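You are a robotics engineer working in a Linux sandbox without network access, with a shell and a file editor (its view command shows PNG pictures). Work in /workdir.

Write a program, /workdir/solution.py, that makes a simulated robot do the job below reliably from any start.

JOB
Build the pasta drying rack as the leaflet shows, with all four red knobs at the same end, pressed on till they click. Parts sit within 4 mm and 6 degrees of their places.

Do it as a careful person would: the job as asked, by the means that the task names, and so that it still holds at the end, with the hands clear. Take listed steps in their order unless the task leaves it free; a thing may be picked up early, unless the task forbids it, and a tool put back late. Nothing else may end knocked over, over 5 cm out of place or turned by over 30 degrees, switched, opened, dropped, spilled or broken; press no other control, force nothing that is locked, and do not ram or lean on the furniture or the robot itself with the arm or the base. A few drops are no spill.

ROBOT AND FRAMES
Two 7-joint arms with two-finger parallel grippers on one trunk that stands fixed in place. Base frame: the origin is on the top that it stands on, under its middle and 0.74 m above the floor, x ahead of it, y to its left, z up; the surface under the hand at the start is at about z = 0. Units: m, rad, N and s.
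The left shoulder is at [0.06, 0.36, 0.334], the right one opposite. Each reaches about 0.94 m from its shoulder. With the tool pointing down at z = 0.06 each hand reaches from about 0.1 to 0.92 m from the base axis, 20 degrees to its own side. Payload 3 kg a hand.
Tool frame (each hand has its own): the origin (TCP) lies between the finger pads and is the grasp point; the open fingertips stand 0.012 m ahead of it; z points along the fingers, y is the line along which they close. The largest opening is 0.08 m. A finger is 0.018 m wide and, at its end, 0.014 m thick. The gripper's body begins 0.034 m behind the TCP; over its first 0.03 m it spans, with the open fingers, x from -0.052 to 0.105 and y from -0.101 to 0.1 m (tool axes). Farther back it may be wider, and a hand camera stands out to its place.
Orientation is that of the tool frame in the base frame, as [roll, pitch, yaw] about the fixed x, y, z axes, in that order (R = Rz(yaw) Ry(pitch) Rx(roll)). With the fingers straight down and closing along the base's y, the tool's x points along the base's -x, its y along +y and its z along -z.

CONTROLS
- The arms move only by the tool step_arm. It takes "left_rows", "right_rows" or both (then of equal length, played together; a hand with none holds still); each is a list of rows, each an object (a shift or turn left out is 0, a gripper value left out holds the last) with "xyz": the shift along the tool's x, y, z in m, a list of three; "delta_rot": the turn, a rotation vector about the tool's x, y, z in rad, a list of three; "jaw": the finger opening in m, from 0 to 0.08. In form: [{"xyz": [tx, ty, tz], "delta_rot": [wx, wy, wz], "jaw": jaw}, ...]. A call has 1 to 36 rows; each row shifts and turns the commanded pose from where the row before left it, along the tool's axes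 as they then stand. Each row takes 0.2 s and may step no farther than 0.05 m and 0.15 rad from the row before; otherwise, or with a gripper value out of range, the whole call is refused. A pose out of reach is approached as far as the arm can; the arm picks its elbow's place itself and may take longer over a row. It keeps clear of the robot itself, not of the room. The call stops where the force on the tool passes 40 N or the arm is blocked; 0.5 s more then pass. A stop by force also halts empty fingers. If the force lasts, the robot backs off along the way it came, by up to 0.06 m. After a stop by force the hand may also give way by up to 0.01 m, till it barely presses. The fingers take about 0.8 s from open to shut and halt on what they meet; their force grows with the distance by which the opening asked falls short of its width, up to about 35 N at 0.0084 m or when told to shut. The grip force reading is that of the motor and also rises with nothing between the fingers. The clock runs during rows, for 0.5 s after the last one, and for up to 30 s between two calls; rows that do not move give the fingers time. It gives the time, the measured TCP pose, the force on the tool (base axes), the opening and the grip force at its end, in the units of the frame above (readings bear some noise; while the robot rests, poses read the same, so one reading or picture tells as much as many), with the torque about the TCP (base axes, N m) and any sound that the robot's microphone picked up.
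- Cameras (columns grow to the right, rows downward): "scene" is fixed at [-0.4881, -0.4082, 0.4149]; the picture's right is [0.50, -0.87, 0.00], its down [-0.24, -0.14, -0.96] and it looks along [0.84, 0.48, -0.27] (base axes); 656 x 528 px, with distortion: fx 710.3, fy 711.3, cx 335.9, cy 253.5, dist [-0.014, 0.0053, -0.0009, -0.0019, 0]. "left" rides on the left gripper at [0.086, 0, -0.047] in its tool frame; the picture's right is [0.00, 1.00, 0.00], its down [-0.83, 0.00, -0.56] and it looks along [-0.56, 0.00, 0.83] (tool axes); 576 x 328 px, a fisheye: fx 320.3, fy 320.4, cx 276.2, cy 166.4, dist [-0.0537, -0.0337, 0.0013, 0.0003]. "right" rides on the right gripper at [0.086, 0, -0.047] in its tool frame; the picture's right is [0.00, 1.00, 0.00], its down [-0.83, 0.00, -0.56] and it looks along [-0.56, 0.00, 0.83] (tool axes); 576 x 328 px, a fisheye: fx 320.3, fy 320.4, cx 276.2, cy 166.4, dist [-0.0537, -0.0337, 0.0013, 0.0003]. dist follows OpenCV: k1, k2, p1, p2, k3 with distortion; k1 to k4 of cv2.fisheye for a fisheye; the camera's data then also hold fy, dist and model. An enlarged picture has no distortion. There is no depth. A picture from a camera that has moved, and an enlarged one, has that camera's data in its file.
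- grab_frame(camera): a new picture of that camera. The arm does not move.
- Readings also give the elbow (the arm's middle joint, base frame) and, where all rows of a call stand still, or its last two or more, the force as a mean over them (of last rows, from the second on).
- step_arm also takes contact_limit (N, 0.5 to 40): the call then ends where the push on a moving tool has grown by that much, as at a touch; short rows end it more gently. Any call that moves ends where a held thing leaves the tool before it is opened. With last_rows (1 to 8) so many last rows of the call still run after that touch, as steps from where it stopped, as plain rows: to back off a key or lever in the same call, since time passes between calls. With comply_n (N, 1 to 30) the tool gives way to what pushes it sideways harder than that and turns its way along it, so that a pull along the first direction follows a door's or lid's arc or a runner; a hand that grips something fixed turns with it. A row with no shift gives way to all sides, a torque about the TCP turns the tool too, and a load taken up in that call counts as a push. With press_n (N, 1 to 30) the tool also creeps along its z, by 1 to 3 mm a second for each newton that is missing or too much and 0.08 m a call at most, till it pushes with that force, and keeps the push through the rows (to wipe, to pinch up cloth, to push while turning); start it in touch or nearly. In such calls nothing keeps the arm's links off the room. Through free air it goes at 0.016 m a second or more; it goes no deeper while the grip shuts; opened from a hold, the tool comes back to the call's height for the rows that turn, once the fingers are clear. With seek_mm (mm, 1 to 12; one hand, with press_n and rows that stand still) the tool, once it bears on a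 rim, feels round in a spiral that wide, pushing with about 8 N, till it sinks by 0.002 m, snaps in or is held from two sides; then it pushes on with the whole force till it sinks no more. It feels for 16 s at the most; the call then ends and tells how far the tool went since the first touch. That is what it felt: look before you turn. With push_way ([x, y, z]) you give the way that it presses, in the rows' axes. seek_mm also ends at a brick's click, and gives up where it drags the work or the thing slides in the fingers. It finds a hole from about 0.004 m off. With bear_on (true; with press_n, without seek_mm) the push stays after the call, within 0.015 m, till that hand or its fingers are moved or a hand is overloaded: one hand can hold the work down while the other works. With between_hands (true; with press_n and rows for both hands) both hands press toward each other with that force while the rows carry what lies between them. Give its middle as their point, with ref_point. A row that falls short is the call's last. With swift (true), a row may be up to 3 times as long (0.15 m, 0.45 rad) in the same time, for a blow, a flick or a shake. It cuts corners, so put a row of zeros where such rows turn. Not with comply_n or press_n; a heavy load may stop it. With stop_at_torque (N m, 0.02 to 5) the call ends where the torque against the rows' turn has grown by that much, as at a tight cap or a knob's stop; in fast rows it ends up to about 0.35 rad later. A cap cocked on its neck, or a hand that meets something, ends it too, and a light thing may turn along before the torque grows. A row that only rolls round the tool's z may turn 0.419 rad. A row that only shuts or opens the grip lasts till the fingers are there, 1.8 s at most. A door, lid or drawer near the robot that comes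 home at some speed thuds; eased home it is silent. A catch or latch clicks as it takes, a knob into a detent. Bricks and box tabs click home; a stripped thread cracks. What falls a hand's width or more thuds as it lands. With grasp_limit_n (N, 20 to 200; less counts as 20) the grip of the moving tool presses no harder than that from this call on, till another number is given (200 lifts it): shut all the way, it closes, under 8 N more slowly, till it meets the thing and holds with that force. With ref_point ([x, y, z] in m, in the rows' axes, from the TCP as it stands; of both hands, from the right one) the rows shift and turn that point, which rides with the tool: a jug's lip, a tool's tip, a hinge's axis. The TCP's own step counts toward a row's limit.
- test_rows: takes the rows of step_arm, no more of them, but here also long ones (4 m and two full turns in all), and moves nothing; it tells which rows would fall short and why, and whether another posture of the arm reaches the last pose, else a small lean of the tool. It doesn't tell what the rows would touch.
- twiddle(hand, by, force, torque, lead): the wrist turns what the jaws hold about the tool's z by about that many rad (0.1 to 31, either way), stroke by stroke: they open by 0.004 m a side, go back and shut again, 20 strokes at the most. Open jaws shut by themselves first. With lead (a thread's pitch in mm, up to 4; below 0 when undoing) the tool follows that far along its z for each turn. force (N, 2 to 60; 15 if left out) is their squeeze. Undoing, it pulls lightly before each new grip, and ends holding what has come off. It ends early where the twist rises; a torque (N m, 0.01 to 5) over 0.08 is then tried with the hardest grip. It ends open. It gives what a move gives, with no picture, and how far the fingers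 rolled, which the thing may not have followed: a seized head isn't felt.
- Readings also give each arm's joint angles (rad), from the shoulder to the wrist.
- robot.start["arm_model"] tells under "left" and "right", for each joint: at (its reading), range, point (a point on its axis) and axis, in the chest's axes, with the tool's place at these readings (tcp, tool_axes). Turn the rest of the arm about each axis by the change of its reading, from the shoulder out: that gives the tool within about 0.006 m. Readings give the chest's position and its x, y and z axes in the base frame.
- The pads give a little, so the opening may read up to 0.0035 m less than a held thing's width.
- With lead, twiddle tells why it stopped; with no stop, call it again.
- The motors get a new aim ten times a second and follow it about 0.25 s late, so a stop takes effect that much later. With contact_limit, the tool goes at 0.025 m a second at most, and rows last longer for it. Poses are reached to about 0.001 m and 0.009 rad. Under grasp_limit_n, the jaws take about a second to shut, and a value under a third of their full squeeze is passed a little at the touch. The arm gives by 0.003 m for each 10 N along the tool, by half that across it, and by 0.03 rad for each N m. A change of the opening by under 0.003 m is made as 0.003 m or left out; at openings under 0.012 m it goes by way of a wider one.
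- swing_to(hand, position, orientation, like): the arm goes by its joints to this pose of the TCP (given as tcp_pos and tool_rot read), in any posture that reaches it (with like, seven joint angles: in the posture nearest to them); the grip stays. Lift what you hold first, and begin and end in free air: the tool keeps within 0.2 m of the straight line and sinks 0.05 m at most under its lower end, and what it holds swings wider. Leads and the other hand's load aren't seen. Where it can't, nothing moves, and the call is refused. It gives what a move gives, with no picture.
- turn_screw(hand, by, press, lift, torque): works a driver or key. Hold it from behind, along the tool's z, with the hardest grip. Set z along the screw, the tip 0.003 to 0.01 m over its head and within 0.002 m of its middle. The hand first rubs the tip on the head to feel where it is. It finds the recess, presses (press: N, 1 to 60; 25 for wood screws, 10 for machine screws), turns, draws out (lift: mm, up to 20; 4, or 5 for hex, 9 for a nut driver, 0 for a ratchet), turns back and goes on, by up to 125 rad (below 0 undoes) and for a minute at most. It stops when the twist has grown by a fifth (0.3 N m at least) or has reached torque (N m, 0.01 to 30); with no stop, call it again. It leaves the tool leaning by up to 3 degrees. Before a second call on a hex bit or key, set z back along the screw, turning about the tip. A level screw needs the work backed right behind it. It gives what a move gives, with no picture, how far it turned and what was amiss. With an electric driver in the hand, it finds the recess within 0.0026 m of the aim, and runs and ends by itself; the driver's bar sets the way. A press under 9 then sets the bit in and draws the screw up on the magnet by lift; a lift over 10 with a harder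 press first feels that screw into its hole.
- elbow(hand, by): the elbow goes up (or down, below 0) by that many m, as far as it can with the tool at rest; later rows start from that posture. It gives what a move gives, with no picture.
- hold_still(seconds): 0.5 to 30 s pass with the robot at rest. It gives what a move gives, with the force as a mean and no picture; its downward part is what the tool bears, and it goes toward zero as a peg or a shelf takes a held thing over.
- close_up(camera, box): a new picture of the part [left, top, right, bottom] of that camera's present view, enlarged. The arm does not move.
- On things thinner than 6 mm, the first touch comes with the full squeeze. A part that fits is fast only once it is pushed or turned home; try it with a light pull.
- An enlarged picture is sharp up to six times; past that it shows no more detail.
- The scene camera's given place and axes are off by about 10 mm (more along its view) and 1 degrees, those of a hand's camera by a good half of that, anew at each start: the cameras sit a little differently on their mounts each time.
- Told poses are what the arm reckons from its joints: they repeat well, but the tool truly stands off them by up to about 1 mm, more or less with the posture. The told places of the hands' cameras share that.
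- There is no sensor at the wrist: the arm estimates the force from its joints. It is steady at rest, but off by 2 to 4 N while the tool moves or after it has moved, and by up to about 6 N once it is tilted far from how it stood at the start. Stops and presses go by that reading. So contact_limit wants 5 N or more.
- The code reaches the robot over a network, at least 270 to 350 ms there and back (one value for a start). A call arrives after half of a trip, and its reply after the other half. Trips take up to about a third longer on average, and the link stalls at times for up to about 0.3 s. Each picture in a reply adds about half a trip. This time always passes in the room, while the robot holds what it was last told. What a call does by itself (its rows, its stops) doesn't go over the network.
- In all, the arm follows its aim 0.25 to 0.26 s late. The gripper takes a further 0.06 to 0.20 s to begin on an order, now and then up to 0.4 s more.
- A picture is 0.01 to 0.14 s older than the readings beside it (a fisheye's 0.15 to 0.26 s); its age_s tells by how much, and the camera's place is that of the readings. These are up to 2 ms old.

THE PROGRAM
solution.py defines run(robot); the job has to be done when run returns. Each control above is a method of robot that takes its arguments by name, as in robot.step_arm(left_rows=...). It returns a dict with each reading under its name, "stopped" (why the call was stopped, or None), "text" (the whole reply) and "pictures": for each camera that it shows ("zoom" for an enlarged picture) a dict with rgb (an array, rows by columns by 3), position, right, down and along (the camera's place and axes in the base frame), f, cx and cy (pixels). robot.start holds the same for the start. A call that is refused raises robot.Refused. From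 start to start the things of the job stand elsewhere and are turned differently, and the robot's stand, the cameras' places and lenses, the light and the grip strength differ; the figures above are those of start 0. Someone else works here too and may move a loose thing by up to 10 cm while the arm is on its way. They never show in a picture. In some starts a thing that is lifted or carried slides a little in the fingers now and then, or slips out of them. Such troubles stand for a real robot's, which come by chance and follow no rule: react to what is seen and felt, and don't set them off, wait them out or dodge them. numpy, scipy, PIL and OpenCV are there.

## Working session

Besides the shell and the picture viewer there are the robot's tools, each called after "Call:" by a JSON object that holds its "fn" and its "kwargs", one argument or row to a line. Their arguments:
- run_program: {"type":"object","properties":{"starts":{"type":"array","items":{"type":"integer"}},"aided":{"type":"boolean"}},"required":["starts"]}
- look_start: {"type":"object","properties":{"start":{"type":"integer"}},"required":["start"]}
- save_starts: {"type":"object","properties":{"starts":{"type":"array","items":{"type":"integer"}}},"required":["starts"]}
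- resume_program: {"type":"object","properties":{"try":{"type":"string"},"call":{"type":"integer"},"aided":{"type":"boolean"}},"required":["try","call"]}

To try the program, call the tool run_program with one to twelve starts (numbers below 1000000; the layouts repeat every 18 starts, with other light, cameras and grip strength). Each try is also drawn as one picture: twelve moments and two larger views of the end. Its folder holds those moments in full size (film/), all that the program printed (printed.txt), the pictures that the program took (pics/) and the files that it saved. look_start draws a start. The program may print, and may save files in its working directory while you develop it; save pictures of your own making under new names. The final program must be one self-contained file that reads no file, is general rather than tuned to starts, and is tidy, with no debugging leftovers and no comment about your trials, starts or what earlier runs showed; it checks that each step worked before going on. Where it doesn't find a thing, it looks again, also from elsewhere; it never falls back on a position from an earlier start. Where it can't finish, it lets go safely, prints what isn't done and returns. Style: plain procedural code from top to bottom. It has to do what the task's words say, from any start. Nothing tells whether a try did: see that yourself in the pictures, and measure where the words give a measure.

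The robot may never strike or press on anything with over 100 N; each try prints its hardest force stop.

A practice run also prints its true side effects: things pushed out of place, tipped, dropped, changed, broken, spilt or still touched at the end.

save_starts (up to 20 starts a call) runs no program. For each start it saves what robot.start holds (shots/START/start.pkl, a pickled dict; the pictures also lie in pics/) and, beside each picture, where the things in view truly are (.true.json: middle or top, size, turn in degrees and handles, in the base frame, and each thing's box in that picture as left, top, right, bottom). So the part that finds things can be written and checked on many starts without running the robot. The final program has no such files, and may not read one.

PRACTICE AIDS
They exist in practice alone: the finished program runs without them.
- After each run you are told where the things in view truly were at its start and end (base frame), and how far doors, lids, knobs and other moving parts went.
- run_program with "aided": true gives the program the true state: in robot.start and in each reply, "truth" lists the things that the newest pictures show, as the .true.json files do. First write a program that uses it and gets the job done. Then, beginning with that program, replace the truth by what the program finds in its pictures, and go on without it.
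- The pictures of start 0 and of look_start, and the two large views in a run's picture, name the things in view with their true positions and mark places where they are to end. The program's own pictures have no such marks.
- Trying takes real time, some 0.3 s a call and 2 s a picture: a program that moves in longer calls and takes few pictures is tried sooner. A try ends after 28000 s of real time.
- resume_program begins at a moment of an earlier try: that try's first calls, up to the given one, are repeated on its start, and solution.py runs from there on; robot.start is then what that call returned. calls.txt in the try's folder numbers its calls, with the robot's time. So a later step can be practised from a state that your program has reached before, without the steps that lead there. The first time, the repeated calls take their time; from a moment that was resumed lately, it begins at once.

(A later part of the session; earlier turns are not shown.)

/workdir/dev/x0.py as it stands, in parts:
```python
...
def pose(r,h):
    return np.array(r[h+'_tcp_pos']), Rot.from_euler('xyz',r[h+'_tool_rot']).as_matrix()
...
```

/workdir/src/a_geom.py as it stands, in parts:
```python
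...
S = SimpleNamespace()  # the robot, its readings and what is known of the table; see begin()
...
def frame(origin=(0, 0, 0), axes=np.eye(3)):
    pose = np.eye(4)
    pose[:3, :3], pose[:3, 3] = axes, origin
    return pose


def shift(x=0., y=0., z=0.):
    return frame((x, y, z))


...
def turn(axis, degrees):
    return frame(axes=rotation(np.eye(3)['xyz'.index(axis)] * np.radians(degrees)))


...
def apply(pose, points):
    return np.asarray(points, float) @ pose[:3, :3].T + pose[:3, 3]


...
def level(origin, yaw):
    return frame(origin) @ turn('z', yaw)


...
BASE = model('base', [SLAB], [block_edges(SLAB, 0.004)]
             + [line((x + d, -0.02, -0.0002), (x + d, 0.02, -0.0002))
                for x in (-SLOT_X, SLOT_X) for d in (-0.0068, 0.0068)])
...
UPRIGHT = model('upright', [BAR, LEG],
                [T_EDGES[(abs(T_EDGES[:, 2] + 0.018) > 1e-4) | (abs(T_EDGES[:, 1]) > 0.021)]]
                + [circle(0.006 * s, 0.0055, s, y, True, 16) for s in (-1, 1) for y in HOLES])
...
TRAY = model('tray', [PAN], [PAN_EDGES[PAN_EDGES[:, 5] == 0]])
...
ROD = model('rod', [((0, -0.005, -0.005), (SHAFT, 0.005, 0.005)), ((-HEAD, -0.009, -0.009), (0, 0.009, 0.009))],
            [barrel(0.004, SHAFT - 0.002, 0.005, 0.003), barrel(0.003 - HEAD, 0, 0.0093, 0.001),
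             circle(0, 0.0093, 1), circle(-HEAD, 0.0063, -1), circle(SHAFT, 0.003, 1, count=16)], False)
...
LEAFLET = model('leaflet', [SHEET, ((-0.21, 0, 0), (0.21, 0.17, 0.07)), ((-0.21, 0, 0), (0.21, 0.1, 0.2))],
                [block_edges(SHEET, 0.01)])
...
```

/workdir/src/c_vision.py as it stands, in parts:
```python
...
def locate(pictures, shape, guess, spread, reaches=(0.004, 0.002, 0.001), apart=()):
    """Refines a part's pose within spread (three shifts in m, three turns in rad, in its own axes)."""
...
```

```bash
cd /workdir && cat src/c_vision.py src/y_begin.py dev/x4.py dev/dbg.py tmp/mont.py
```

```text
# ---------------------------------------------------------------- pictures

def told_pose(picture):
    axes = np.c_[picture['right'], picture['down'], picture['along']]
    return frame(picture['position'], Rotation.from_matrix(axes).as_matrix())


def exact_tool(hand, picture=None):
    """The tool's pose by way of its camera's told place, which bears less noise than the readings."""
    told = told_pose(picture or call('grab_frame', camera=hand)['pictures'][hand])
    mounts = S.mounts[hand]
    mounts[tuple(np.round(joints(hand), 1))] = inv(tool(hand)) @ told
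    mean = np.mean(list(mounts.values()), axis=0)
    return told @ inv(frame(mean[:3, 3], Rotation.from_matrix(mean[:3, :3]).as_matrix()))


def snap(hand, point, half):
    """An undistorted close-up from this hand that reaches half to either side of the point."""
    lens = S.lens[hand]
    height, width = lens['rgb'].shape[:2]
    seen = apply(inv(tool(hand) @ S.eye[hand]), point)
    ends = (seen[:2] + [(-half, 0), (half, 0)]) / max(seen[2], 0.02)
    matrix = np.array([[lens['f'], 0, lens['cx']], [0, lens['fy'], lens['cy']], [0, 0, 1]])
    ends = cv2.fisheye.distortPoints(ends[None], matrix, np.array(lens['dist'], float))[0]
    left, row = int(np.clip(ends[0, 0], 0, width - 40)), int(np.clip(ends[:, 1].mean(), 8, height - 8))
    box = [left, row - 8, int(np.clip(ends[1, 0], left + 40, width)), row + 8]
    picture = call('close_up', camera=hand, box=box)['pictures']['zoom']
    pose = exact_tool(hand, picture)
    return SimpleNamespace(rgb=picture['rgb'].astype(np.float32), f=picture['f'], hand=hand, tool=pose,
                           centre=np.array([picture['cx'], picture['cy']]) - 0.5, pose=pose @ S.eye[hand],
                           opening=opening(hand), hands=[hand_blocks(h) for h in HANDS])


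def viewpoint(hand, point, heading, elevation, distance):
    """The tool pose whose camera sees the point from that far, toward heading, from that elevation."""
    sight = np.interp(elevation, (30, 90), (42, 20))  # angle of the line of sight off the fingers
    pose = downward((0, 0, 0), heading, elevation - 90 + sight)
    ray = (turn('z', heading) @ turn('y', elevation))[:3, 0]
    pose[:3, 3] = point - distance * ray - apply(pose, S.eye[hand][:3, 3])
    return pose


def look(hand, point, half, stations):
    """A close-up from the first of the stations (heading, elevation, distance) that the hand gets to."""
    for station in stations:
        pose = viewpoint(hand, np.array(point), *station)
        if reachable(hand, [pose], opening(hand), S.held[hand], margin=0.015) and travel(hand, pose):
            return snap(hand, point, half)
    return None


def look_down(hand, point, half, distance):
    bearing = np.degrees(np.arctan2(*(np.array(point) - S.arm[hand].points[0])[1::-1]))
    stations = [(bearing / 2 + h, e, distance + d) for d in (0, 0.08, 0.16, 0.24) for e in (90, 100, 75)
                for h in (0, 50, -50)]
    return look(hand, point, half, stations)


def project(picture, points):
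    """Pixels of points given in the camera's frame."""
    return points[..., :2] / np.maximum(points[..., 2:], 1e-3) * picture.f + picture.centre


# ---------------------------------------------------------------- fitting models to edges

def outline(picture, edges, seen):
    """The samples that face the camera, for a model posed at seen in the camera's frame."""
    toward = unit(inv(seen)[:3, 3] - edges[:, :3])
    points = edges[:, :3] + edges[:, 12:] * unit(np.cross(edges[:, 3:6], toward))
    ahead = apply(seen, points)
    pixels = project(picture, ahead)
    tangents = unit(project(picture, apply(seen, points + 1e-4 * edges[:, 3:6])) - pixels)
    facing = np.maximum((edges[:, 6:9] * toward).sum(1), (edges[:, 9:12] * toward).sum(1)) >= 0
    inside = ((pixels > 4) & (pixels < np.array(picture.rgb.shape[1::-1]) - 5)).all(1)
    keep = facing & inside & (ahead[:, 2] > 0.02)
    return points[keep], pixels[keep], tangents[keep], ahead[keep, 2]


def scan(picture, edges, seen, reach):
    """Colour steps within reach (m) across the model's edges: their offsets (px) and strengths."""
    points, pixels, tangents, depth = outline(picture, edges, seen)
    if len(points) < 8:
        return None
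    span = max(2., reach * picture.f / np.median(depth))
    normals, offsets = tangents[:, ::-1] * (-1, 1), np.arange(-span - 3, span + 3, 0.5)
    across = pixels[:, None] + offsets[:, None] * normals[:, None]
    colours = np.mean([cv2.remap(picture.rgb, (across + a * tangents[:, None]).astype(np.float32), None,
                                 cv2.INTER_CUBIC, borderMode=cv2.BORDER_REPLICATE) for a in range(-2, 3)], axis=0)
    slope = 2 * norm(gaussian_filter1d(colours, 1.6, axis=1, order=1), axis=2)
    before, here, after = slope[:, :-2], slope[:, 1:-1], slope[:, 2:]
    peak = (here > before) & (here >= after) & (here > 2.5)
    offsets = offsets[1:-1] + peak * 0.25 * (before - after) / np.minimum(before - 2 * here + after, -1e-6)
    return SimpleNamespace(picture=picture, points=points, pixels=pixels, normals=normals, span=span,
                           offsets=offsets, strength=peak * here / (here + 8),
                           near=np.maximum(1.2, 0.0004 * picture.f / depth))


def fit(views, spread, reaches):
    """Fits parameters, expected within spread of zero, to views (picture, edges, parameters -> seen).

    Gives the parameters and the share of the model's samples that lie on an edge.
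    """
    values, spread, share = np.zeros(len(spread)), np.maximum(spread, 1e-7), 0.
    for reach in reaches:
        scans = [(scan(picture, edges, place(values), reach), place) for picture, edges, place in views]
        scans = [(s, place) for s, place in scans if s]
        if not scans:
            return values, 0.

        def offsets(trial):
            return [((project(s.picture, apply(place(trial), s.points)) - s.pixels) * s.normals).sum(1)
                    for s, place in scans]

        for narrow in (0.7, 0.5, 0.35, 0.25):
            now, misses, weights = offsets(values), [], []
            for at, (s, _) in zip(now, scans):
                score = s.strength * np.exp(-0.5 * ((s.offsets - at[:, None]) / max(0.7, s.span * narrow)) ** 2)
                best = np.arange(len(at)), score.argmax(1)
                misses.append(s.offsets[best] - at)
                weights.append(score[best])
            now, misses, weights = map(np.concatenate, (now, misses, weights))
            slopes = np.array([np.concatenate(offsets(values + e)) - now for e in 1e-6 * np.eye(len(values))]) / 1e-6
            weighted = 0.1 * slopes * weights
            values = values + np.linalg.solve(weighted @ slopes.T + np.diag(spread ** -2),
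                                              weighted @ misses - values / spread ** 2)
        share = np.mean((abs(misses) < np.concatenate([s.near for s, _ in scans])) & (weights > 0))
    return values, share


def unhidden(picture, edges, pose, apart=()):
    """The samples of a model at this pose that no hand or known thing hides from the camera."""
    things = [t for t in S.things if t.shape.hides and not any(t is a for a in apart)]
    into, half = placed_blocks(picture.hands + [(t.shape.blocks, t.pose) for t in things])
    eye = in_blocks(into, picture.pose[None, :3, 3])
    rays = in_blocks(into, apply(pose, edges[:, :3])) - eye + 1e-9
    a, b = (half - 0.0005 - eye) / rays, (0.0005 - half - eye) / rays
    enter, leave = np.minimum(a, b).max(2), np.maximum(a, b).min(2)
    return edges[~((enter < leave) & (enter * norm(rays, axis=2) > 0.03) & (enter < 1)).any(0)]


def locate(pictures, shape, guess, spread, reaches=(0.004, 0.002, 0.001), apart=()):
    """Refines a part's pose within spread (three shifts in m, three turns in rad, in its own axes)."""
    itself = note(shape, guess)
    views = [(p, unhidden(p, shape.edges, guess, apart), lambda six, p=p: inv(p.pose) @ guess @ twist(six))
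             for p in pictures]
    forget(itself)
    six, share = fit(views, spread, reaches)
    return guess @ twist(six), share


# ---------------------------------------------------------------- calibrating the hand cameras

def calibrate_on_fingers(hand):
    """Finds how the camera truly sits on the hand from its view of the fingers at three openings."""
    pictures = []
    for width in (0.012, 0.04, OPEN):
        set_jaw(hand, width)
        pictures.append(snap(hand, apply(tool(hand), (0, 0, -0.005)), 0.035 + width / 2))
    ticks = np.arange(-0.016, 0.0161, 0.0008)
    trials = np.array(list(product(ticks, ticks, ticks[::3])), np.float32)
    score = 0
    for picture in pictures:
        points, _, tangents, _ = outline(picture, finger_edges(picture.opening)[::3], inv(S.eye[hand]))
        smooth = cv2.GaussianBlur(picture.rgb, (0, 0), 0.005 * picture.f)
        dx, dy = (cv2.Sobel(smooth, -1, *order) for order in ((1, 0), (0, 1)))
        for point, tangent in zip(apply(inv(S.eye[hand]), points), tangents):
            u, v = np.clip(np.rint(project(picture, point - trials)).astype(int), 0, len(smooth) - 1).T
            across = norm(dx[v, u] * tangent[1] - dy[v, u] * tangent[0], axis=1)
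            along = norm(dx[v, u] * tangent[0] + dy[v, u] * tangent[1], axis=1)
            score = score + across / (across + 3 * along + 30)
    rough = S.eye[hand] @ frame(trials[score.argmax()])
    views = [(p, finger_edges(p.opening), lambda six: inv(twist(six) @ rough)) for p in pictures]
    six, share = fit(views, [0.005] * 3 + [0.02] * 3, (0.0015, 0.0008, 0.0004))
    if share > 0.7:
        S.eye[hand] = twist(six) @ rough
    return share > 0.7


# ---------------------------------------------------------------- the job

def begin(robot):
    start = robot.start
    S.robot, S.read, S.lens = robot, dict(start), start['pictures']
    S.chest = frame(start['chest position'])
    S.things, S.wall = [], 0.9
    S.arm, S.aim, S.eye, S.held, S.mounts, S.table = {}, {}, {}, {}, {}, {}
    for hand in HANDS:
        arm = start['arm_model'][hand]
        low, high = np.array(arm['range']).T
        S.arm[hand] = SimpleNamespace(
            at=np.array(arm['at']), low=low + 0.04, high=high - 0.04, points=np.array(arm['point']),
            axes=unit(np.array(arm['axis'])),
            tool=frame(arm['tcp'], Rotation.from_matrix(np.transpose(arm['tool_axes'])).as_matrix()))
        S.aim[hand], S.held[hand], S.mounts[hand] = tool(hand), None, {}
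        S.eye[hand] = inv(tool(hand)) @ told_pose(S.lens[hand])


def run(robot):
    begin(robot)
    for hand in HANDS: slide(hand,(0,0,max(0,0.4-tool(hand)[2,3])),step=0.04)
    for hand in HANDS: park(hand)
    for hand,y in (('left',0.36),('right',-0.2)):
        look_down(hand,(0.36,y,0),0.36,0.55)
        calibrate_on_fingers(hand); P(_fmt(S.eye[hand]))
        snap(hand,(0.36,y,0),0.36)
    look_down('right',(0.28,0.09,0),0.33,0.5)


# ======== DEBUG
import pickle as _pk, time as _tm, functools as _ft, traceback as _tb
np.set_printoptions(precision=1,suppress=True,linewidth=200)
_LOG=[]; _OUT=[]
def P(*a): _OUT.append(' '.join(str(x) for x in a))
def _fmt(v):
    if isinstance(v,np.ndarray) and v.shape==(4,4): return 'T%s%s'%(np.round(v[:3,3]*1e3,1).tolist(),np.round(Rotation.from_matrix(v[:3,:3]).as_euler('xyz',degrees=True),1).tolist())
    if isinstance(v,np.ndarray): return str(np.round(v*1e3,1).tolist()) if v.size<8 else 'arr'
    if isinstance(v,SimpleNamespace): return getattr(v,'name',None) or ('pic%d'%v.n if hasattr(v,'n') else (v.shape.name+_fmt(v.pose) if hasattr(v,'shape') else 'ns'))
    if isinstance(v,(list,tuple)): return '['+','.join(_fmt(x) for x in v[:6])+']'
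    if isinstance(v,float): return '%.4g'%v
    return str(v)[:40]
_snap=snap
def snap(hand,point,half):
    p=_snap(hand,point,half); p.n=len(_LOG)
    _LOG.append(dict(vars(p),rgb=cv2.imencode('.png',p.rgb.astype(np.uint8))[1],things=[(t.shape.name,t.pose,t.fitted) for t in S.things],truth=S.read.get('truth'),fits=[],by=[f.name for f in _tb.extract_stack()[:-1] if f.name!='g'][-4:],eye=S.eye[hand],table=dict(S.table),call=_N[0],point=point,half=half))
    return p
_locate=locate
def locate(pictures,shape,guess,*a,**k):
    r=_locate(pictures,shape,guess,*a,**k)
    for p in pictures: _LOG[p.n]['fits'].append((shape.name,inv(p.pose)@r[0],r[1],guess,a))
    if r[1]>0.55 or 'candidates' not in [f.name for f in _tb.extract_stack()]:
        P('     locate',shape.name,[p.n for p in pictures],_fmt(r[0]),'d',gap(frame(),inv(guess)@r[0])*1e3,'q %.2f'%r[1])
    return r
_call=call; _N=[0]
def call(control,**k):
    _N[0]+=1
    try: r=_call(control,**k)
    except Exception as e: P('     REFUSED',control,e); raise
    x=[l for l in r['text'].split('\n') if not l.startswith(('time_s','left_','right_','chest','taken','every row')) and 'joints allow' not in l and 'times; it has' not in l]
    if x: P('     #%d %.1fs'%(_N[0],S.read['time_s']),control,str(x)[:260])
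    return r
def _trace(name,always):
    f=globals().get(name)
    if f is None: return
    def g(*a,**k):
        if always==2: P('#%d %.1fs > %s'%(_N[0],S.read['time_s'],name),_fmt(a))
        r=f(*a,**k)
        if always or r is None or r is False or r is np.False_: P('  #%d %.1fs %s'%(_N[0],S.read['time_s'],name),_fmt(a[:1]+a[1:][-1:]) if always<2 else '','->',_fmt(r))
        return r
    globals()[name]=g
for _n in 'move travel look swing'.split(): _trace(_n,0)
for _n in 'calibrate_on_fingers calibrate_on_base set_jaw holding choose_grasp align check_fitted'.split(): _trace(_n,1)
for _n in 'set_base fit_upright fit_tray fit_rod fit_knob pick survey press_knob put_down stand_up final_check'.split(): _trace(_n,2)
_run=run
def run(robot):
    t=_tm.time(); c=_tm.process_time()
    try: _run(robot)
    except BaseException: P(_tb.format_exc()); raise
    finally:
        P('real %.0f cpu %.0f pics %d'%(_tm.time()-t,_tm.process_time()-c,len(_LOG)))
        _pk.dump(_LOG,open('log.pkl','wb')); open('trace.txt','w').write('\n'.join(_OUT)+'\n')
import sys, cv2, numpy as np
out=sys.argv[1]; cols=int(sys.argv[2]); w=int(sys.argv[3]); fs=sys.argv[4:]
ims=[cv2.imread(f) for f in fs]
h=max(int(i.shape[0]*w/i.shape[1]) for i in ims)
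T=[]
for f,i in zip(fs,ims):
    r=cv2.resize(i,(w,int(i.shape[0]*w/i.shape[1])),interpolation=cv2.INTER_AREA if w<i.shape[1] else cv2.INTER_CUBIC)
    t=np.zeros((h,w,3),np.uint8); t[:r.shape[0]]=r; cv2.putText(t,f.split('/')[-1][:-4],(4,14),0,0.5,(0,255,255),1); T.append(t)
while len(T)%cols: T.append(np.zeros_like(T[0]))
cv2.imwrite(out,np.vstack([np.hstack(T[i:i+cols]) for i in range(0,len(T),cols)]))
```

```bash
cd /workdir && cat > dev/off.py <<'EOF'
# offline helpers: load src + logs
import pickle, sys, os, glob
import numpy as np, cv2
G={}
def load(parts=None):
    fs=sorted(glob.glob('/workdir/src/*.py'))
    src=''.join(open(f).read() for f in fs)
    exec(compile(src,'solution','exec'),G)
    return G
load(); globals().update(G)
np.set_printoptions(precision=3,suppress=True,linewidth=200)
def pics(run):
    L=pickle.load(open('/workdir/runs/%s/log.pkl'%run,'rb'))
    out=[]
    for d in L:
        d=dict(d); d['rgb']=cv2.imdecode(d['rgb'],1).astype(np.float32); out.append(SimpleNamespace(**d))
    return out
def bgr(p): return np.ascontiguousarray(p.rgb.astype(np.uint8)[...,::-1])
def sheet(ims,cols,out='/workdir/tmp/m.png',labels=None):
    h=max(i.shape[0] for i in ims); w=max(i.shape[1] for i in ims); T=[]
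    for n,i in enumerate(ims):
        if i.ndim==2: i=np.dstack([i]*3)
        t=np.zeros((h,w,3),np.uint8); t[:i.shape[0],:i.shape[1]]=i
        if labels: cv2.putText(t,str(labels[n]),(4,14),0,0.5,(0,255,255),1)
        T.append(t)
    while len(T)%cols: T.append(np.zeros_like(T[0]))
    cv2.imwrite(out,np.vstack([np.hstack(T[i:i+cols]) for i in range(0,len(T),cols)]))
EOF
cat > tmp/v1.py <<'EOF'
import sys; sys.path.insert(0,'/workdir/dev')
from off import *
ims=[];lab=[]
for s in (19,20,23):
    L=pics('008_start%d'%s)
    for i in (4,9,10): ims.append(bgr(L[i])); lab.append('%d/%d'%(s,i))
sheet(ims,3,labels=lab)
for t in L[10].truth: print(t)
EOF
python3 tmp/v1.py; cat runs/008_start19/trace.txt
```

```text
{'name': 'pasta rack base', 'centre': [0.337, 0.195, 0.019], 'size': [0.25, 0.12, 0.037], 'yaw': -99.0, 'tilt': 0, 'foot_top_z': [0.0, 0.037]}
{'name': 'flour tray', 'centre': [0.442, -0.021, 0.018], 'size': [0.13, 0.05, 0.016], 'yaw': -126.0, 'tilt': 0, 'foot_top_z': [0.01, 0.026]}
{'name': 'rack upright', 'centre': [0.328, -0.16, 0.094], 'size': [0.012, 0.17, 0.168], 'yaw': -90.0, 'tilt': 0, 'foot_top_z': [0.01, 0.178]}
{'name': 'rack upright', 'centre': [0.328, -0.225, 0.094], 'size': [0.012, 0.17, 0.168], 'yaw': -90.0, 'tilt': 0, 'foot_top_z': [0.01, 0.178]}
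{'name': 'drying rod', 'centre': [0.245, 0.563, 0.027], 'size': [0.019, 0.019, 0.222], 'yaw': 174.0, 'tilt': 90, 'foot_top_z': [0.016, 0.038]}
{'name': 'drying rod', 'centre': [0.295, 0.557, 0.027], 'size': [0.019, 0.019, 0.222], 'yaw': 174.0, 'tilt': 90, 'foot_top_z': [0.016, 0.038]}
{'name': 'drying rod', 'centre': [0.346, 0.552, 0.027], 'size': [0.019, 0.019, 0.222], 'yaw': 174.0, 'tilt': 90, 'foot_top_z': [0.016, 0.038]}
{'name': 'drying rod', 'centre': [0.395, 0.547, 0.027], 'size': [0.019, 0.019, 0.222], 'yaw': -6.0, 'tilt': 90, 'foot_top_z': [0.016, 0.038]}
{'name': 'rod knob', 'centre': [0.243, -0.015, 0.021], 'size': [0.022, 0.022, 0.02], 'yaw': 0.0, 'tilt': 90, 'foot_top_z': [0.007, 0.034]}
{'name': 'rod knob', 'centre': [0.243, -0.075, 0.021], 'size': [0.022, 0.022, 0.02], 'yaw': 0.0, 'tilt': 90, 'foot_top_z': [0.007, 0.034]}
{'name': 'rod knob', 'centre': [0.303, -0.015, 0.021], 'size': [0.022, 0.022, 0.02], 'yaw': 0.0, 'tilt': 90, 'foot_top_z': [0.007, 0.034]}
{'name': 'rod knob', 'centre': [0.303, -0.075, 0.021], 'size': [0.022, 0.022, 0.02], 'yaw': 0.0, 'tilt': 90, 'foot_top_z': [0.007, 0.034]}
{'name': 'pasta rack leaflet', 'centre': [0.596, 0.498, 0.133], 'size': [0.42, 0.193, 0.265], 'yaw': -85.0, 'tilt': 0, 'foot_top_z': [0.0, 0.265]}
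  #8 15.8s set_jaw [left,0.012] -> 0.0122
  #10 17.8s set_jaw [left,0.04] -> 0.04
  #12 19.7s set_jaw [left,0.08] -> 0.08
  #13 19.7s calibrate_on_fingers [left] -> True
T[81.7, 3.5, -47.6][-34.3, 0.7, 90.3]
  #18 27.9s set_jaw [right,0.012] -> 0.0122
  #20 29.7s set_jaw [right,0.04] -> 0.0402
  #22 31.7s set_jaw [right,0.08] -> 0.08
  #23 31.7s calibrate_on_fingers [right] -> True
T[86.4, -0.2, -48.3][-34.9, -0.0, 90.4]
real 44 cpu 1 pics 11
```

View /workdir/tmp/m.png

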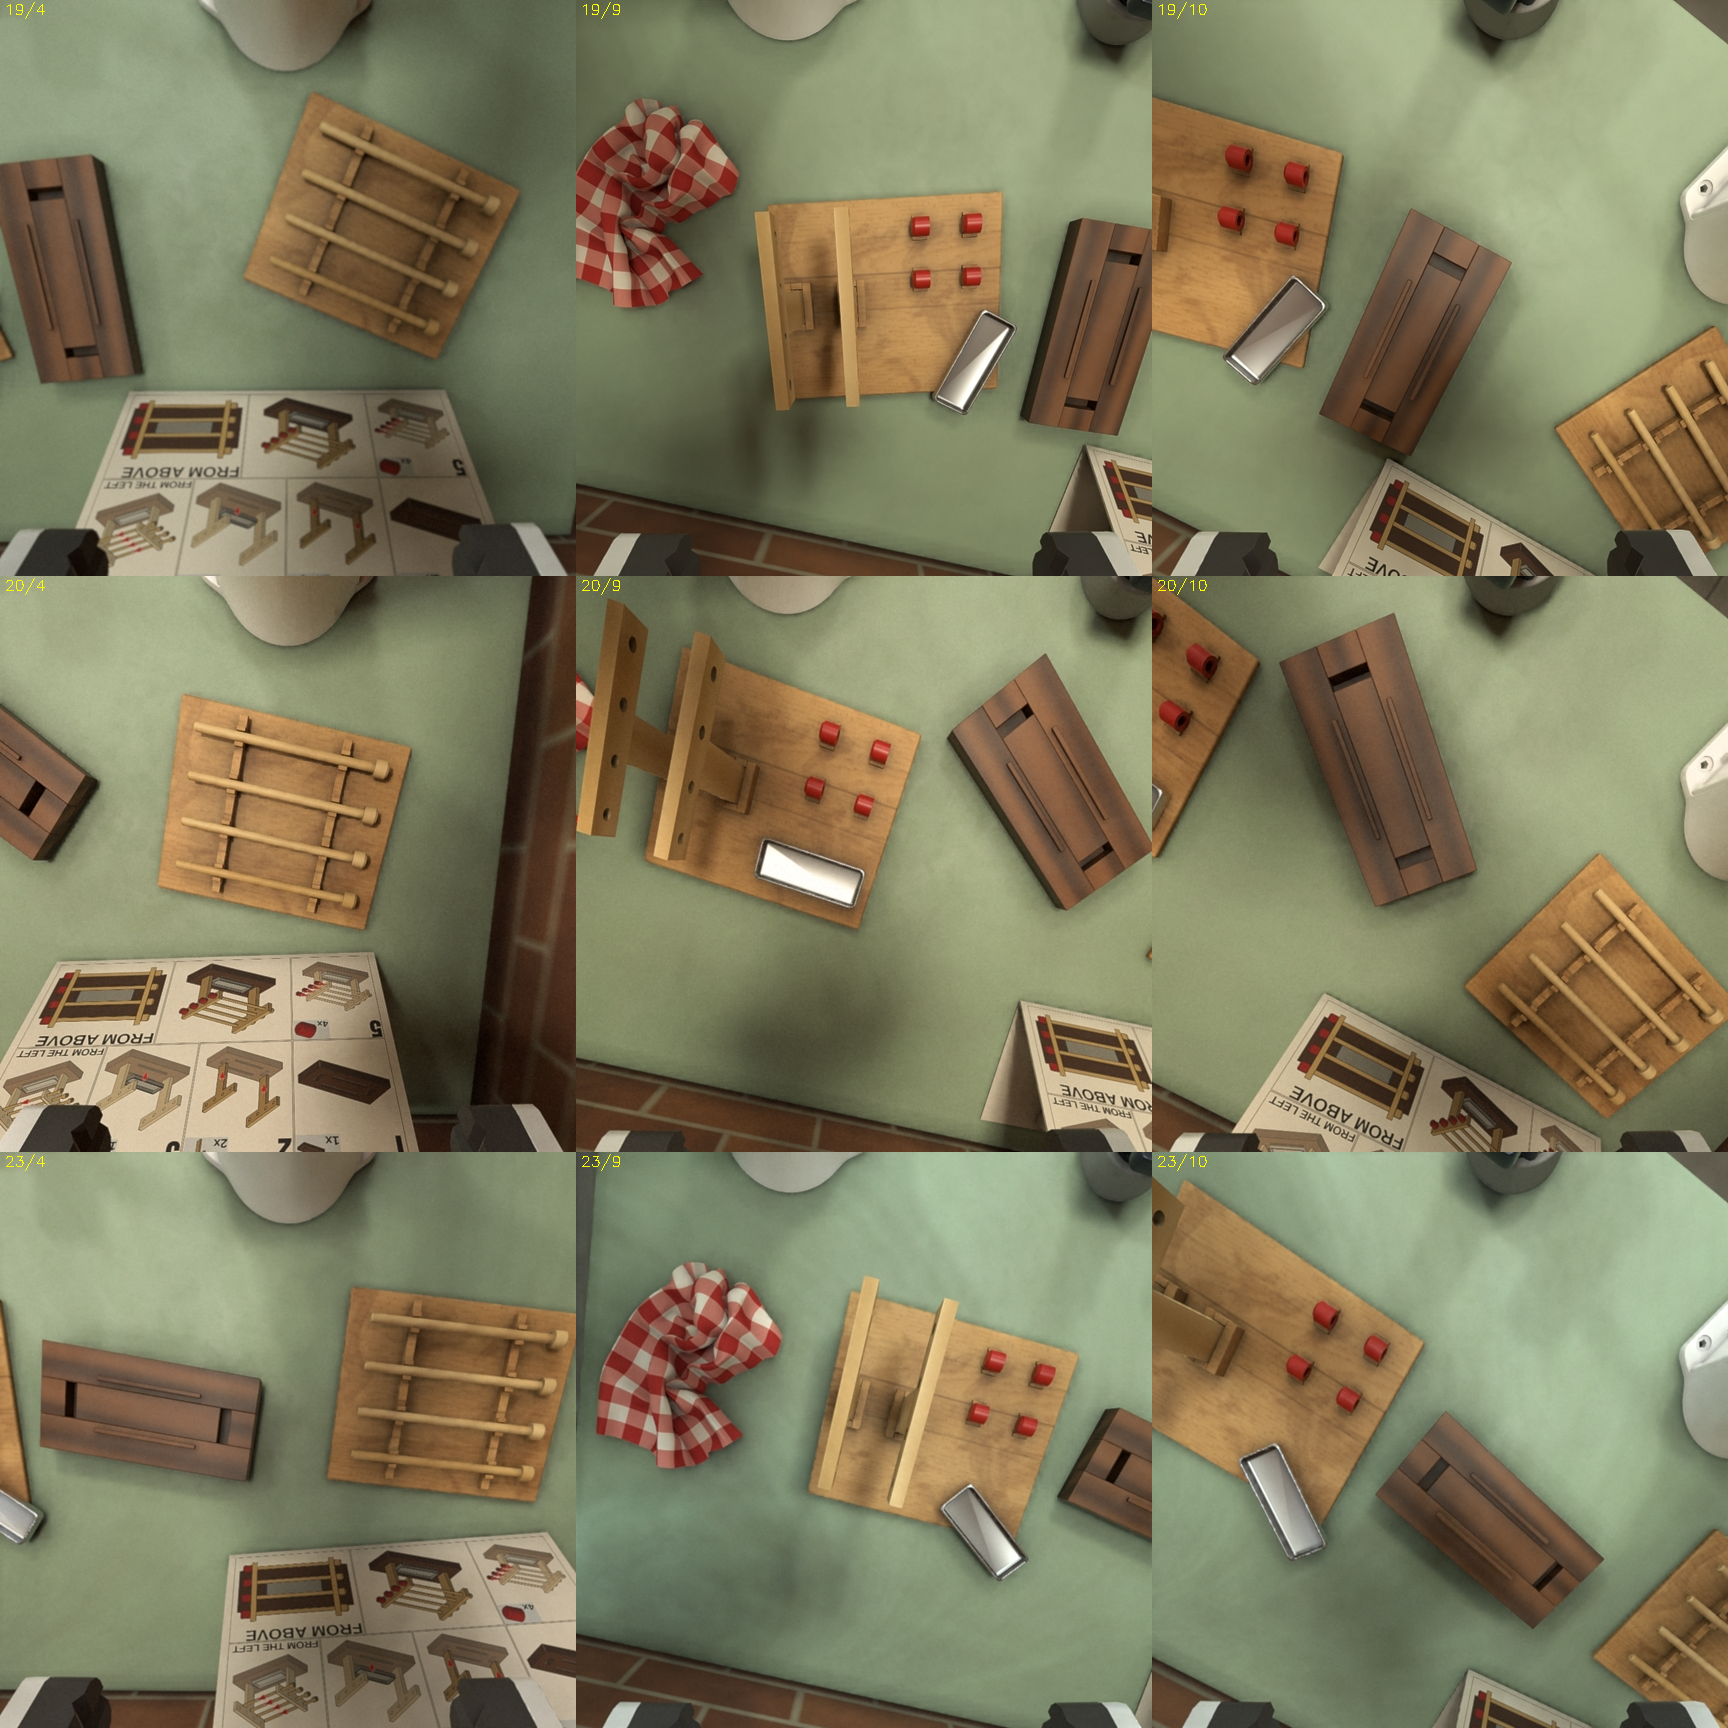

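```bash
cd /workdir && sed -i 's/(19,20,23)/(27,28,33)/; /truth/d' tmp/v1.py && python3 tmp/v1.py
```

```text
(no output)
```

View /workdir/tmp/m.png

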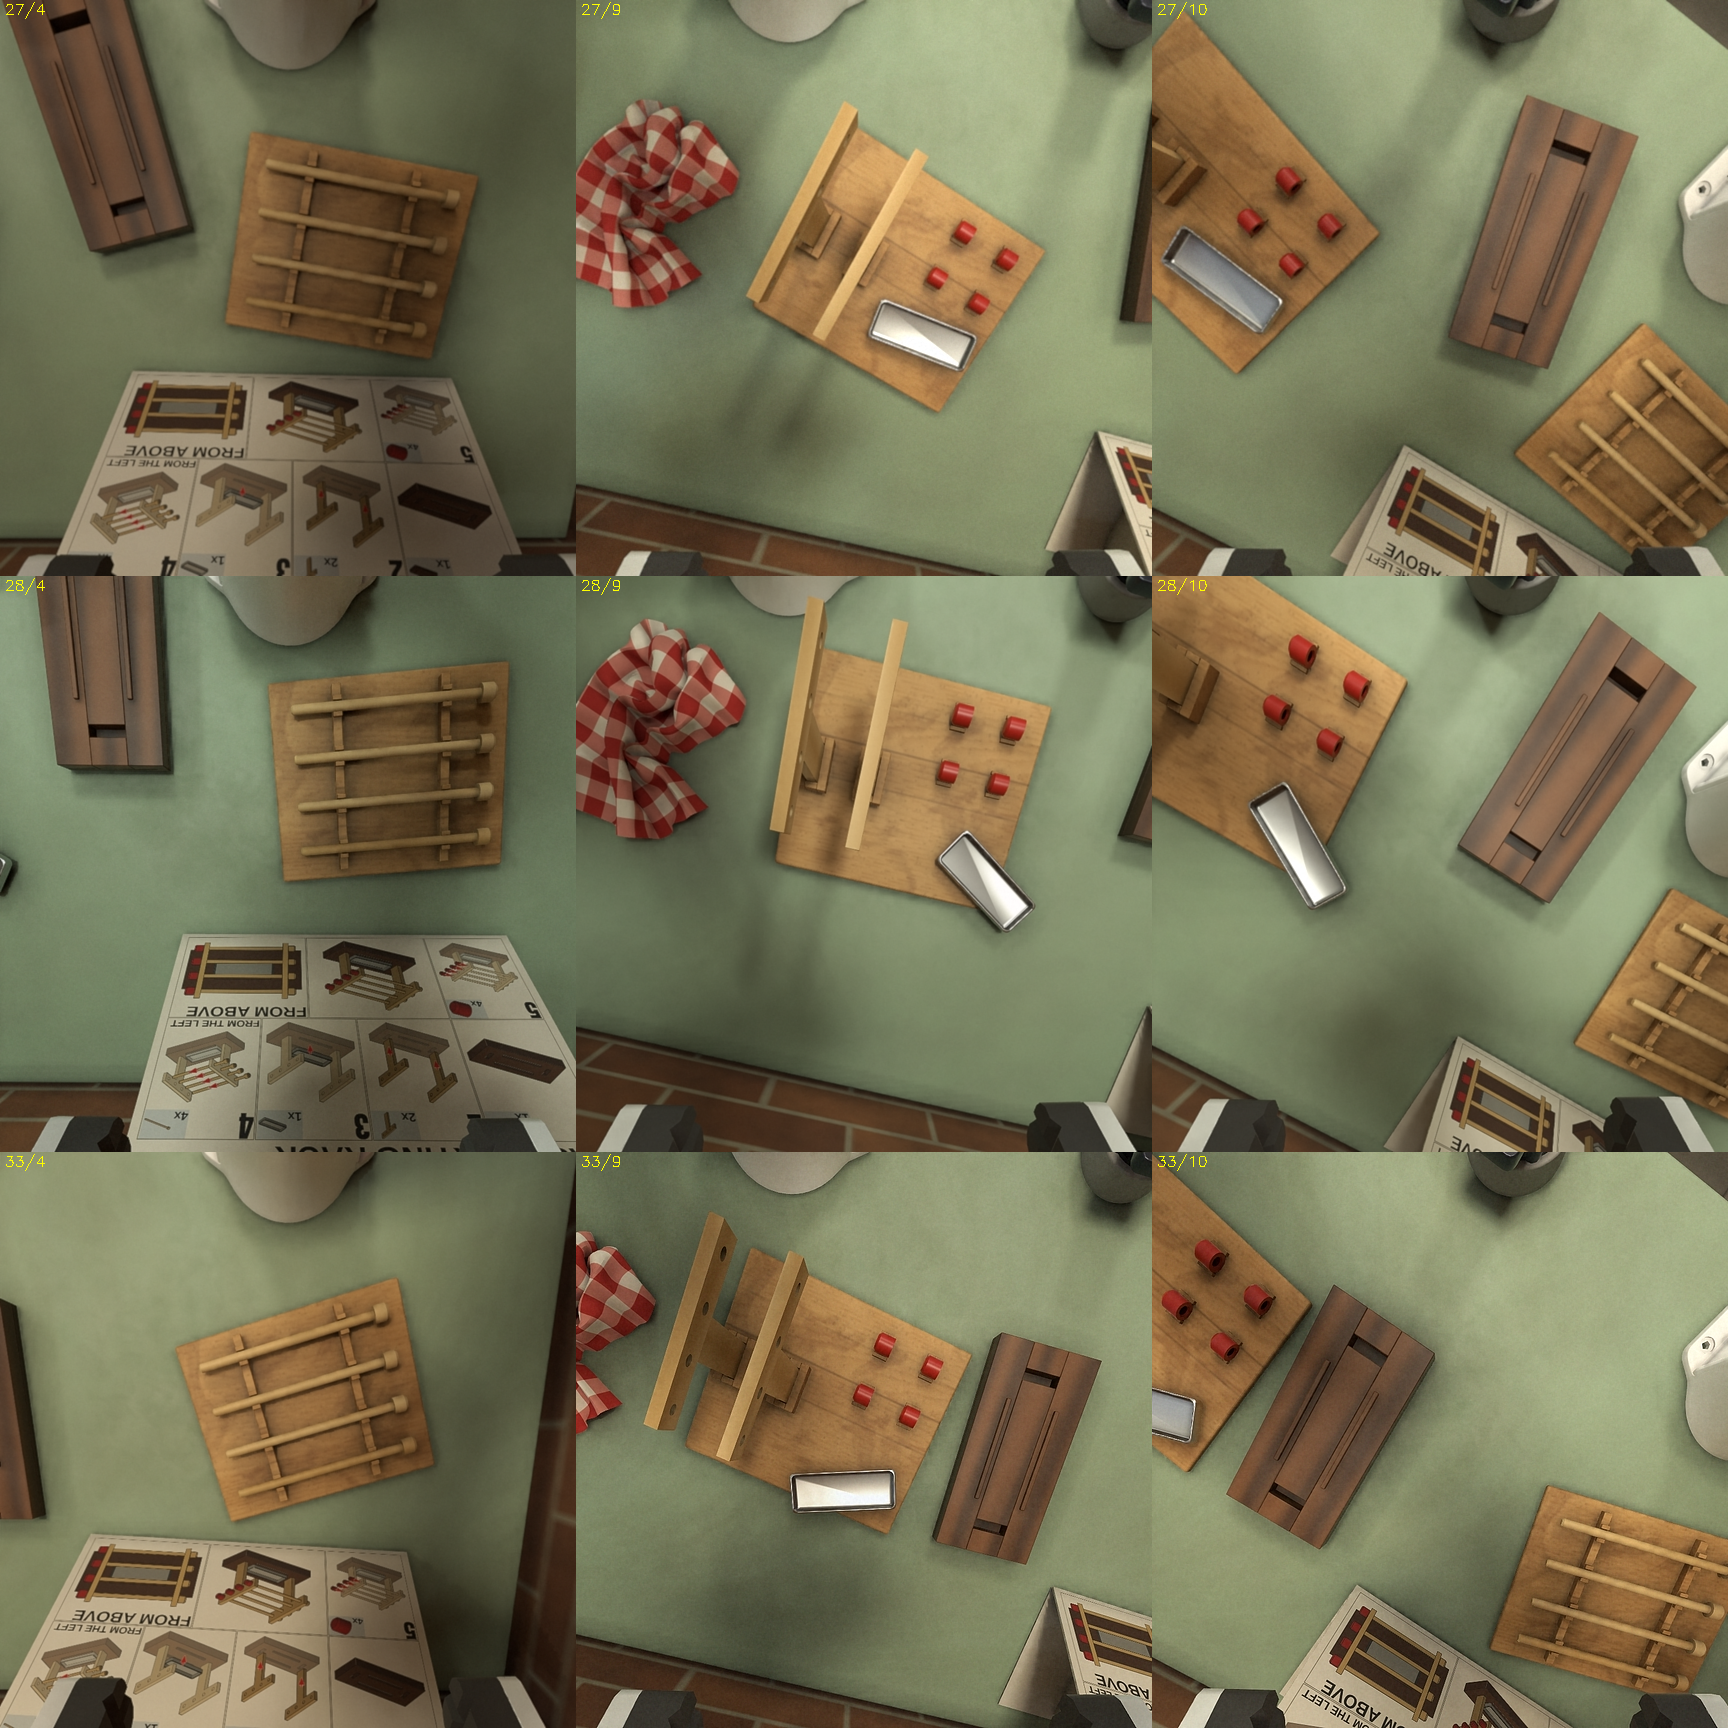

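```bash
cd /workdir && cat > src/d_find.py <<'EOF'
# ---------------------------------------------------------------- finding things

def on_plane(picture, pixels, height):
    """Where the lines of sight through these pixels meet the level plane at that height."""
    rays = np.c_[(np.reshape(pixels, (-1, 2)) - picture.centre) / picture.f, np.ones(np.size(pixels) // 2)]
    rays, eye = rays @ picture.pose[:3, :3].T, picture.pose[:3, 3]
    return eye + rays * (height - eye[2]) / np.minimum(rays[:, 2:], -1e-3)


def rectangles(picture, length, width, height, count=6, size=400):
    """Level poses of the rectangles of that size, at that height, whose sides show best."""
    middle = on_plane(picture, picture.centre, height)[0]
    cell = 1.1 * norm(middle - picture.pose[:3, 3]) * len(picture.rgb) / picture.f / size
    lens = np.array([[picture.f, 0, picture.centre[0]], [0, picture.f, picture.centre[1]], [0, 0, 1]])
    grid = cell * np.array([[1, 0, -size / 2], [0, 1, -size / 2], [0, 0, 0], [0, 0, 1 / cell]])

    def sides(across, along, run, apart):
        edge = cv2.dilate(across / (across + 2 * along + 25), np.ones((3, 1)))
        edge, apart = cv2.blur(edge, (int(run / cell) | 1, 1), borderType=cv2.BORDER_CONSTANT), round(apart / cell / 2)
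        edge = np.pad(edge, ((apart, apart), (0, 0)))
        return np.sqrt(abs(edge[2 * apart:] * edge[:size]))

    peaks = []
    for yaw in range(0, 180, 2):
        plane = level(middle, yaw) @ grid
        top = cv2.warpPerspective(picture.rgb, lens @ (inv(picture.pose) @ plane)[:3], (size, size),
                                  flags=cv2.INTER_LINEAR | cv2.WARP_INVERSE_MAP, borderValue=[np.nan] * 3)
        dx, dy = (np.nan_to_num(np.sqrt(cv2.Sobel(top, -1, *order) ** 2 @ np.ones(3, np.float32)))
                  for order in ((1, 0), (0, 1)))
        score = cv2.blur(sides(dy, dx, length, width) * (1 + sides(dx.T, dy.T, width, length).T), (3, 3))
        rows, columns = np.nonzero((score == cv2.dilate(score, np.ones((7, 21)))) & (score > 0.35))
        peaks += [(score[r, c], yaw, (plane @ (c, r, 1))[:3]) for r, c in zip(rows, columns)]
    found = []
    for _, yaw, place in sorted(peaks, key=lambda peak: -peak[0]):
        if len(found) < count and all(norm(apply(inv(pose), place) * (0.2, 1, 0)) > 0.006 for pose in found):
            found.append(level(place, yaw))
    return found

EOF
cat > tmp/f1.py <<'EOF'
import sys,time; sys.path.insert(0,'/workdir/dev')
from off import *
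S.things=[]
R={'base':(BASE,.25,.12,.032,[frame()],10,'pasta rack base'),'upright':(UPRIGHT,.17,.012,.178,[shift(z=-.018)@turn('z',90)],9,'rack upright'),
'tray':(TRAY,.13,.05,.026,[shift(z=-.016)],9,'flour tray'),'rod':(ROD,.206,.01,.027,[turn('z',a)@shift(-.103) for a in (0,180)],4,'drying rod'),
'leaflet':(LEAFLET,.42,0,0,[turn('z',a)@turn('x',-20) for a in (0,180)],4,'pasta rack leaflet')}
for name in sys.argv[1:]:
  shape,l,w,h,lies,idx,tn=R[name]
  for s in (19,20,23,27,28,33):
    L=pics('008_start%d'%s); p=L[idx]
    tr=np.array([t['centre'] for t in p.truth if t['name']==tn])
    t=time.time(); c=rectangles(p,l,w,h,8); t=time.time()-t
    o=[]
    for top in c:
        f=[locate([p],shape,top@lie,[.004,.004,.001,.005,.005,.03]) for lie in lies]
        o.append('%d:%s'%(1e3*norm(tr[:,:2]-top[:2,3],axis=1).min(),'/'.join('%.2f'%x[1] for x in f)))
    print(name,s,'%.1fs'%t,' '.join(o))
EOF
python3 tmp/f1.py base upright tray rod leaflet
```

```text
base 19 0.5s 1:1.00 331:0.59 26:0.61 38:0.51 36:0.47 236:0.34 87:0.45 206:0.37
base 20 0.5s 2:1.00 353:0.66 352:0.70 350:0.69 354:0.50 7:0.58 7:0.61 366:0.47
base 23 0.4s 1:1.00 20:0.58 40:0.60 10:0.50 28:0.47 46:0.44 67:0.45 30:0.47
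base 27 0.5s 1:1.00 293:0.58 290:0.43 29:0.48 258:0.52 78:0.42 315:0.45 12:0.43
base 28 0.5s 26:0.70 145:0.43 131:0.45 40:0.44 30:0.24 134:0.27 167:0.25 233:0.42
base 33 0.5s 1:1.00 402:0.73 28:0.50 39:0.60 353:0.53 40:0.56 27:0.53 21:0.53
upright 19 0.5s 1:0.92 1:0.93 174:0.29 10:0.50 207:0.39 240:0.30 209:0.28 247:0.28
upright 20 0.5s 2:0.96 1:0.87 270:0.33 124:0.54 398:0.23 13:0.59 275:0.49 412:0.33
upright 23 0.5s 1:0.88 1:0.94 15:0.50 16:0.67 15:0.57 70:0.52 284:0.39 286:0.30
upright 27 0.5s 0:0.90 2:1.00 10:0.53 16:0.77 220:0.24 17:0.48 15:0.70 50:0.68
upright 28 0.4s 1:0.94 1:1.00 29:0.85 342:0.28 29:0.61 31:0.68 30:0.49 102:0.36
upright 33 0.5s 0:0.94 0:0.96 12:0.61 11:0.59 33:0.54 187:0.46 9:0.56 208:0.44
tray 19 0.4s 4:0.99 153:0.61 97:0.49 112:0.54 167:0.87 147:0.65 161:0.62 153:0.84
tray 20 0.4s 2:1.00 23:0.68 455:0.61 312:0.81 434:0.67 237:0.49 241:0.82 210:0.42
tray 23 0.4s 1:0.95 398:0.67 8:0.54 462:0.51 188:0.55 424:0.49 214:0.75 189:0.69
tray 27 0.4s 2:1.00 48:0.85 405:0.59 61:0.76 64:0.70 459:0.54 102:0.65 429:0.52
tray 28 0.4s 1:0.78 433:0.59 369:0.57 496:0.50 337:0.62 140:0.43 200:0.71 345:0.49
tray 33 0.4s 2:1.00 207:0.87 229:0.81 149:0.85 200:0.84 217:0.87 210:0.67 193:0.75
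rod 19 0.4s 7:0.77/0.80 6:0.73/0.86 8:0.61/0.79 6:0.58/0.81 397:0.89/0.81 374:0.63/0.64 331:0.43/0.44 266:0.71/0.80
rod 20 0.4s 8:0.78/0.92 8:0.73/0.86 6:0.74/0.84 7:0.74/0.84 31:0.43/0.48 33:0.43/0.53 224:0.55/0.53 31:0.59/0.48
rod 23 0.4s 6:0.67/0.81 6:0.74/0.90 7:0.65/0.77 8:0.79/0.94 378:0.54/0.52 336:0.59/0.57 470:0.51/0.63 338:0.61/0.58
rod 27 0.4s 5:0.71/0.84 7:0.76/0.88 7:0.72/0.88 7:0.61/0.83 311:0.47/0.56 34:0.37/0.36 37:0.34/0.35 263:0.51/0.46
rod 28 0.4s 6:0.76/0.83 5:0.48/0.56 7:0.72/0.82 6:0.88/0.95 347:0.61/0.56 350:0.86/0.76 35:0.40/0.44 36:0.41/0.47
rod 33 0.5s 5:0.84/0.89 7:0.84/0.96 7:0.80/0.92 8:0.85/0.94 36:0.43/0.47 37:0.45/0.57 8:0.50/0.41 36:0.41/0.47
leaflet 19 0.4s 275:0.37/0.61 95:0.39/0.60 312:0.23/0.45 258:0.35/0.63 55:0.23/0.69 265:0.25/0.45 140:0.38/0.45 320:0.41/0.51
leaflet 20 0.4s 35:0.39/0.87 92:0.41/0.67 39:0.43/0.80 100:0.40/0.52 97:0.38/0.65 65:0.52/0.63 368:0.88/0.27 178:0.35/0.44
leaflet 23 0.5s 93:0.44/0.75 38:0.41/0.82 254:0.23/0.31 210:0.16/0.22 83:0.30/0.80 413:0.51/0.48 383:0.40/0.43 335:0.32/0.40
leaflet 27 0.5s 92:0.35/0.52 67:0.27/0.68 258:0.45/0.30 52:0.20/0.69 89:0.27/0.41 257:0.37/0.34 242:0.34/0.32 230:0.25/0.26
leaflet 28 0.5s 74:0.50/0.75 94:0.41/0.44 37:0.31/0.67 86:0.34/0.51 229:0.00/0.91 137:0.52/0.43 247:0.35/0.37 236:0.00/0.71
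leaflet 33 0.5s 38:0.34/0.72 95:0.37/0.63 317:0.00/0.62 383:0.86/0.38 447:0.88/0.33 99:0.39/0.56 53:0.43/0.63 306:0.20/0.29
```

```bash
cd /workdir && cat > tmp/f2.py <<'EOF'
import sys,time; sys.path.insert(0,'/workdir/dev')
from off import *
ims=[]
for s in (19,20,23,27,28,33):
    L=pics('008_start%d'%s)
    for i in (4,9,10):
        rgb=cv2.GaussianBlur(L[i].rgb,(0,0),1.5)+4
        u=np.log(rgb[...,0]/rgb[...,1]); m=np.percentile(u,30); u-=m
        print(s,i,round(m,2),end='; ')
        c=np.array([(90,0,0),(0,90,0),(0,170,0),(0,255,255),(255,255,255),(0,128,255),(128,0,255),(0,0,255)],np.uint8)[np.digitize(u,(-0.05,0.05,0.1,0.15,0.3,0.7,1.0))]
        ims.append(cv2.resize(c,(288,288),interpolation=cv2.INTER_AREA))
sheet(ims,6)
EOF
python3 tmp/f2.py
```

```text
19 4 -0.08; 19 9 -0.06; 19 10 -0.06; 20 4 -0.03; 20 9 -0.04; 20 10 -0.04; 23 4 -0.06; 23 9 -0.12; 23 10 -0.11; 27 4 -0.04; 27 9 -0.06; 27 10 -0.06; 28 4 -0.11; 28 9 -0.09; 28 10 -0.08; 33 4 -0.03; 33 9 -0.05; 33 10 -0.05; 
```

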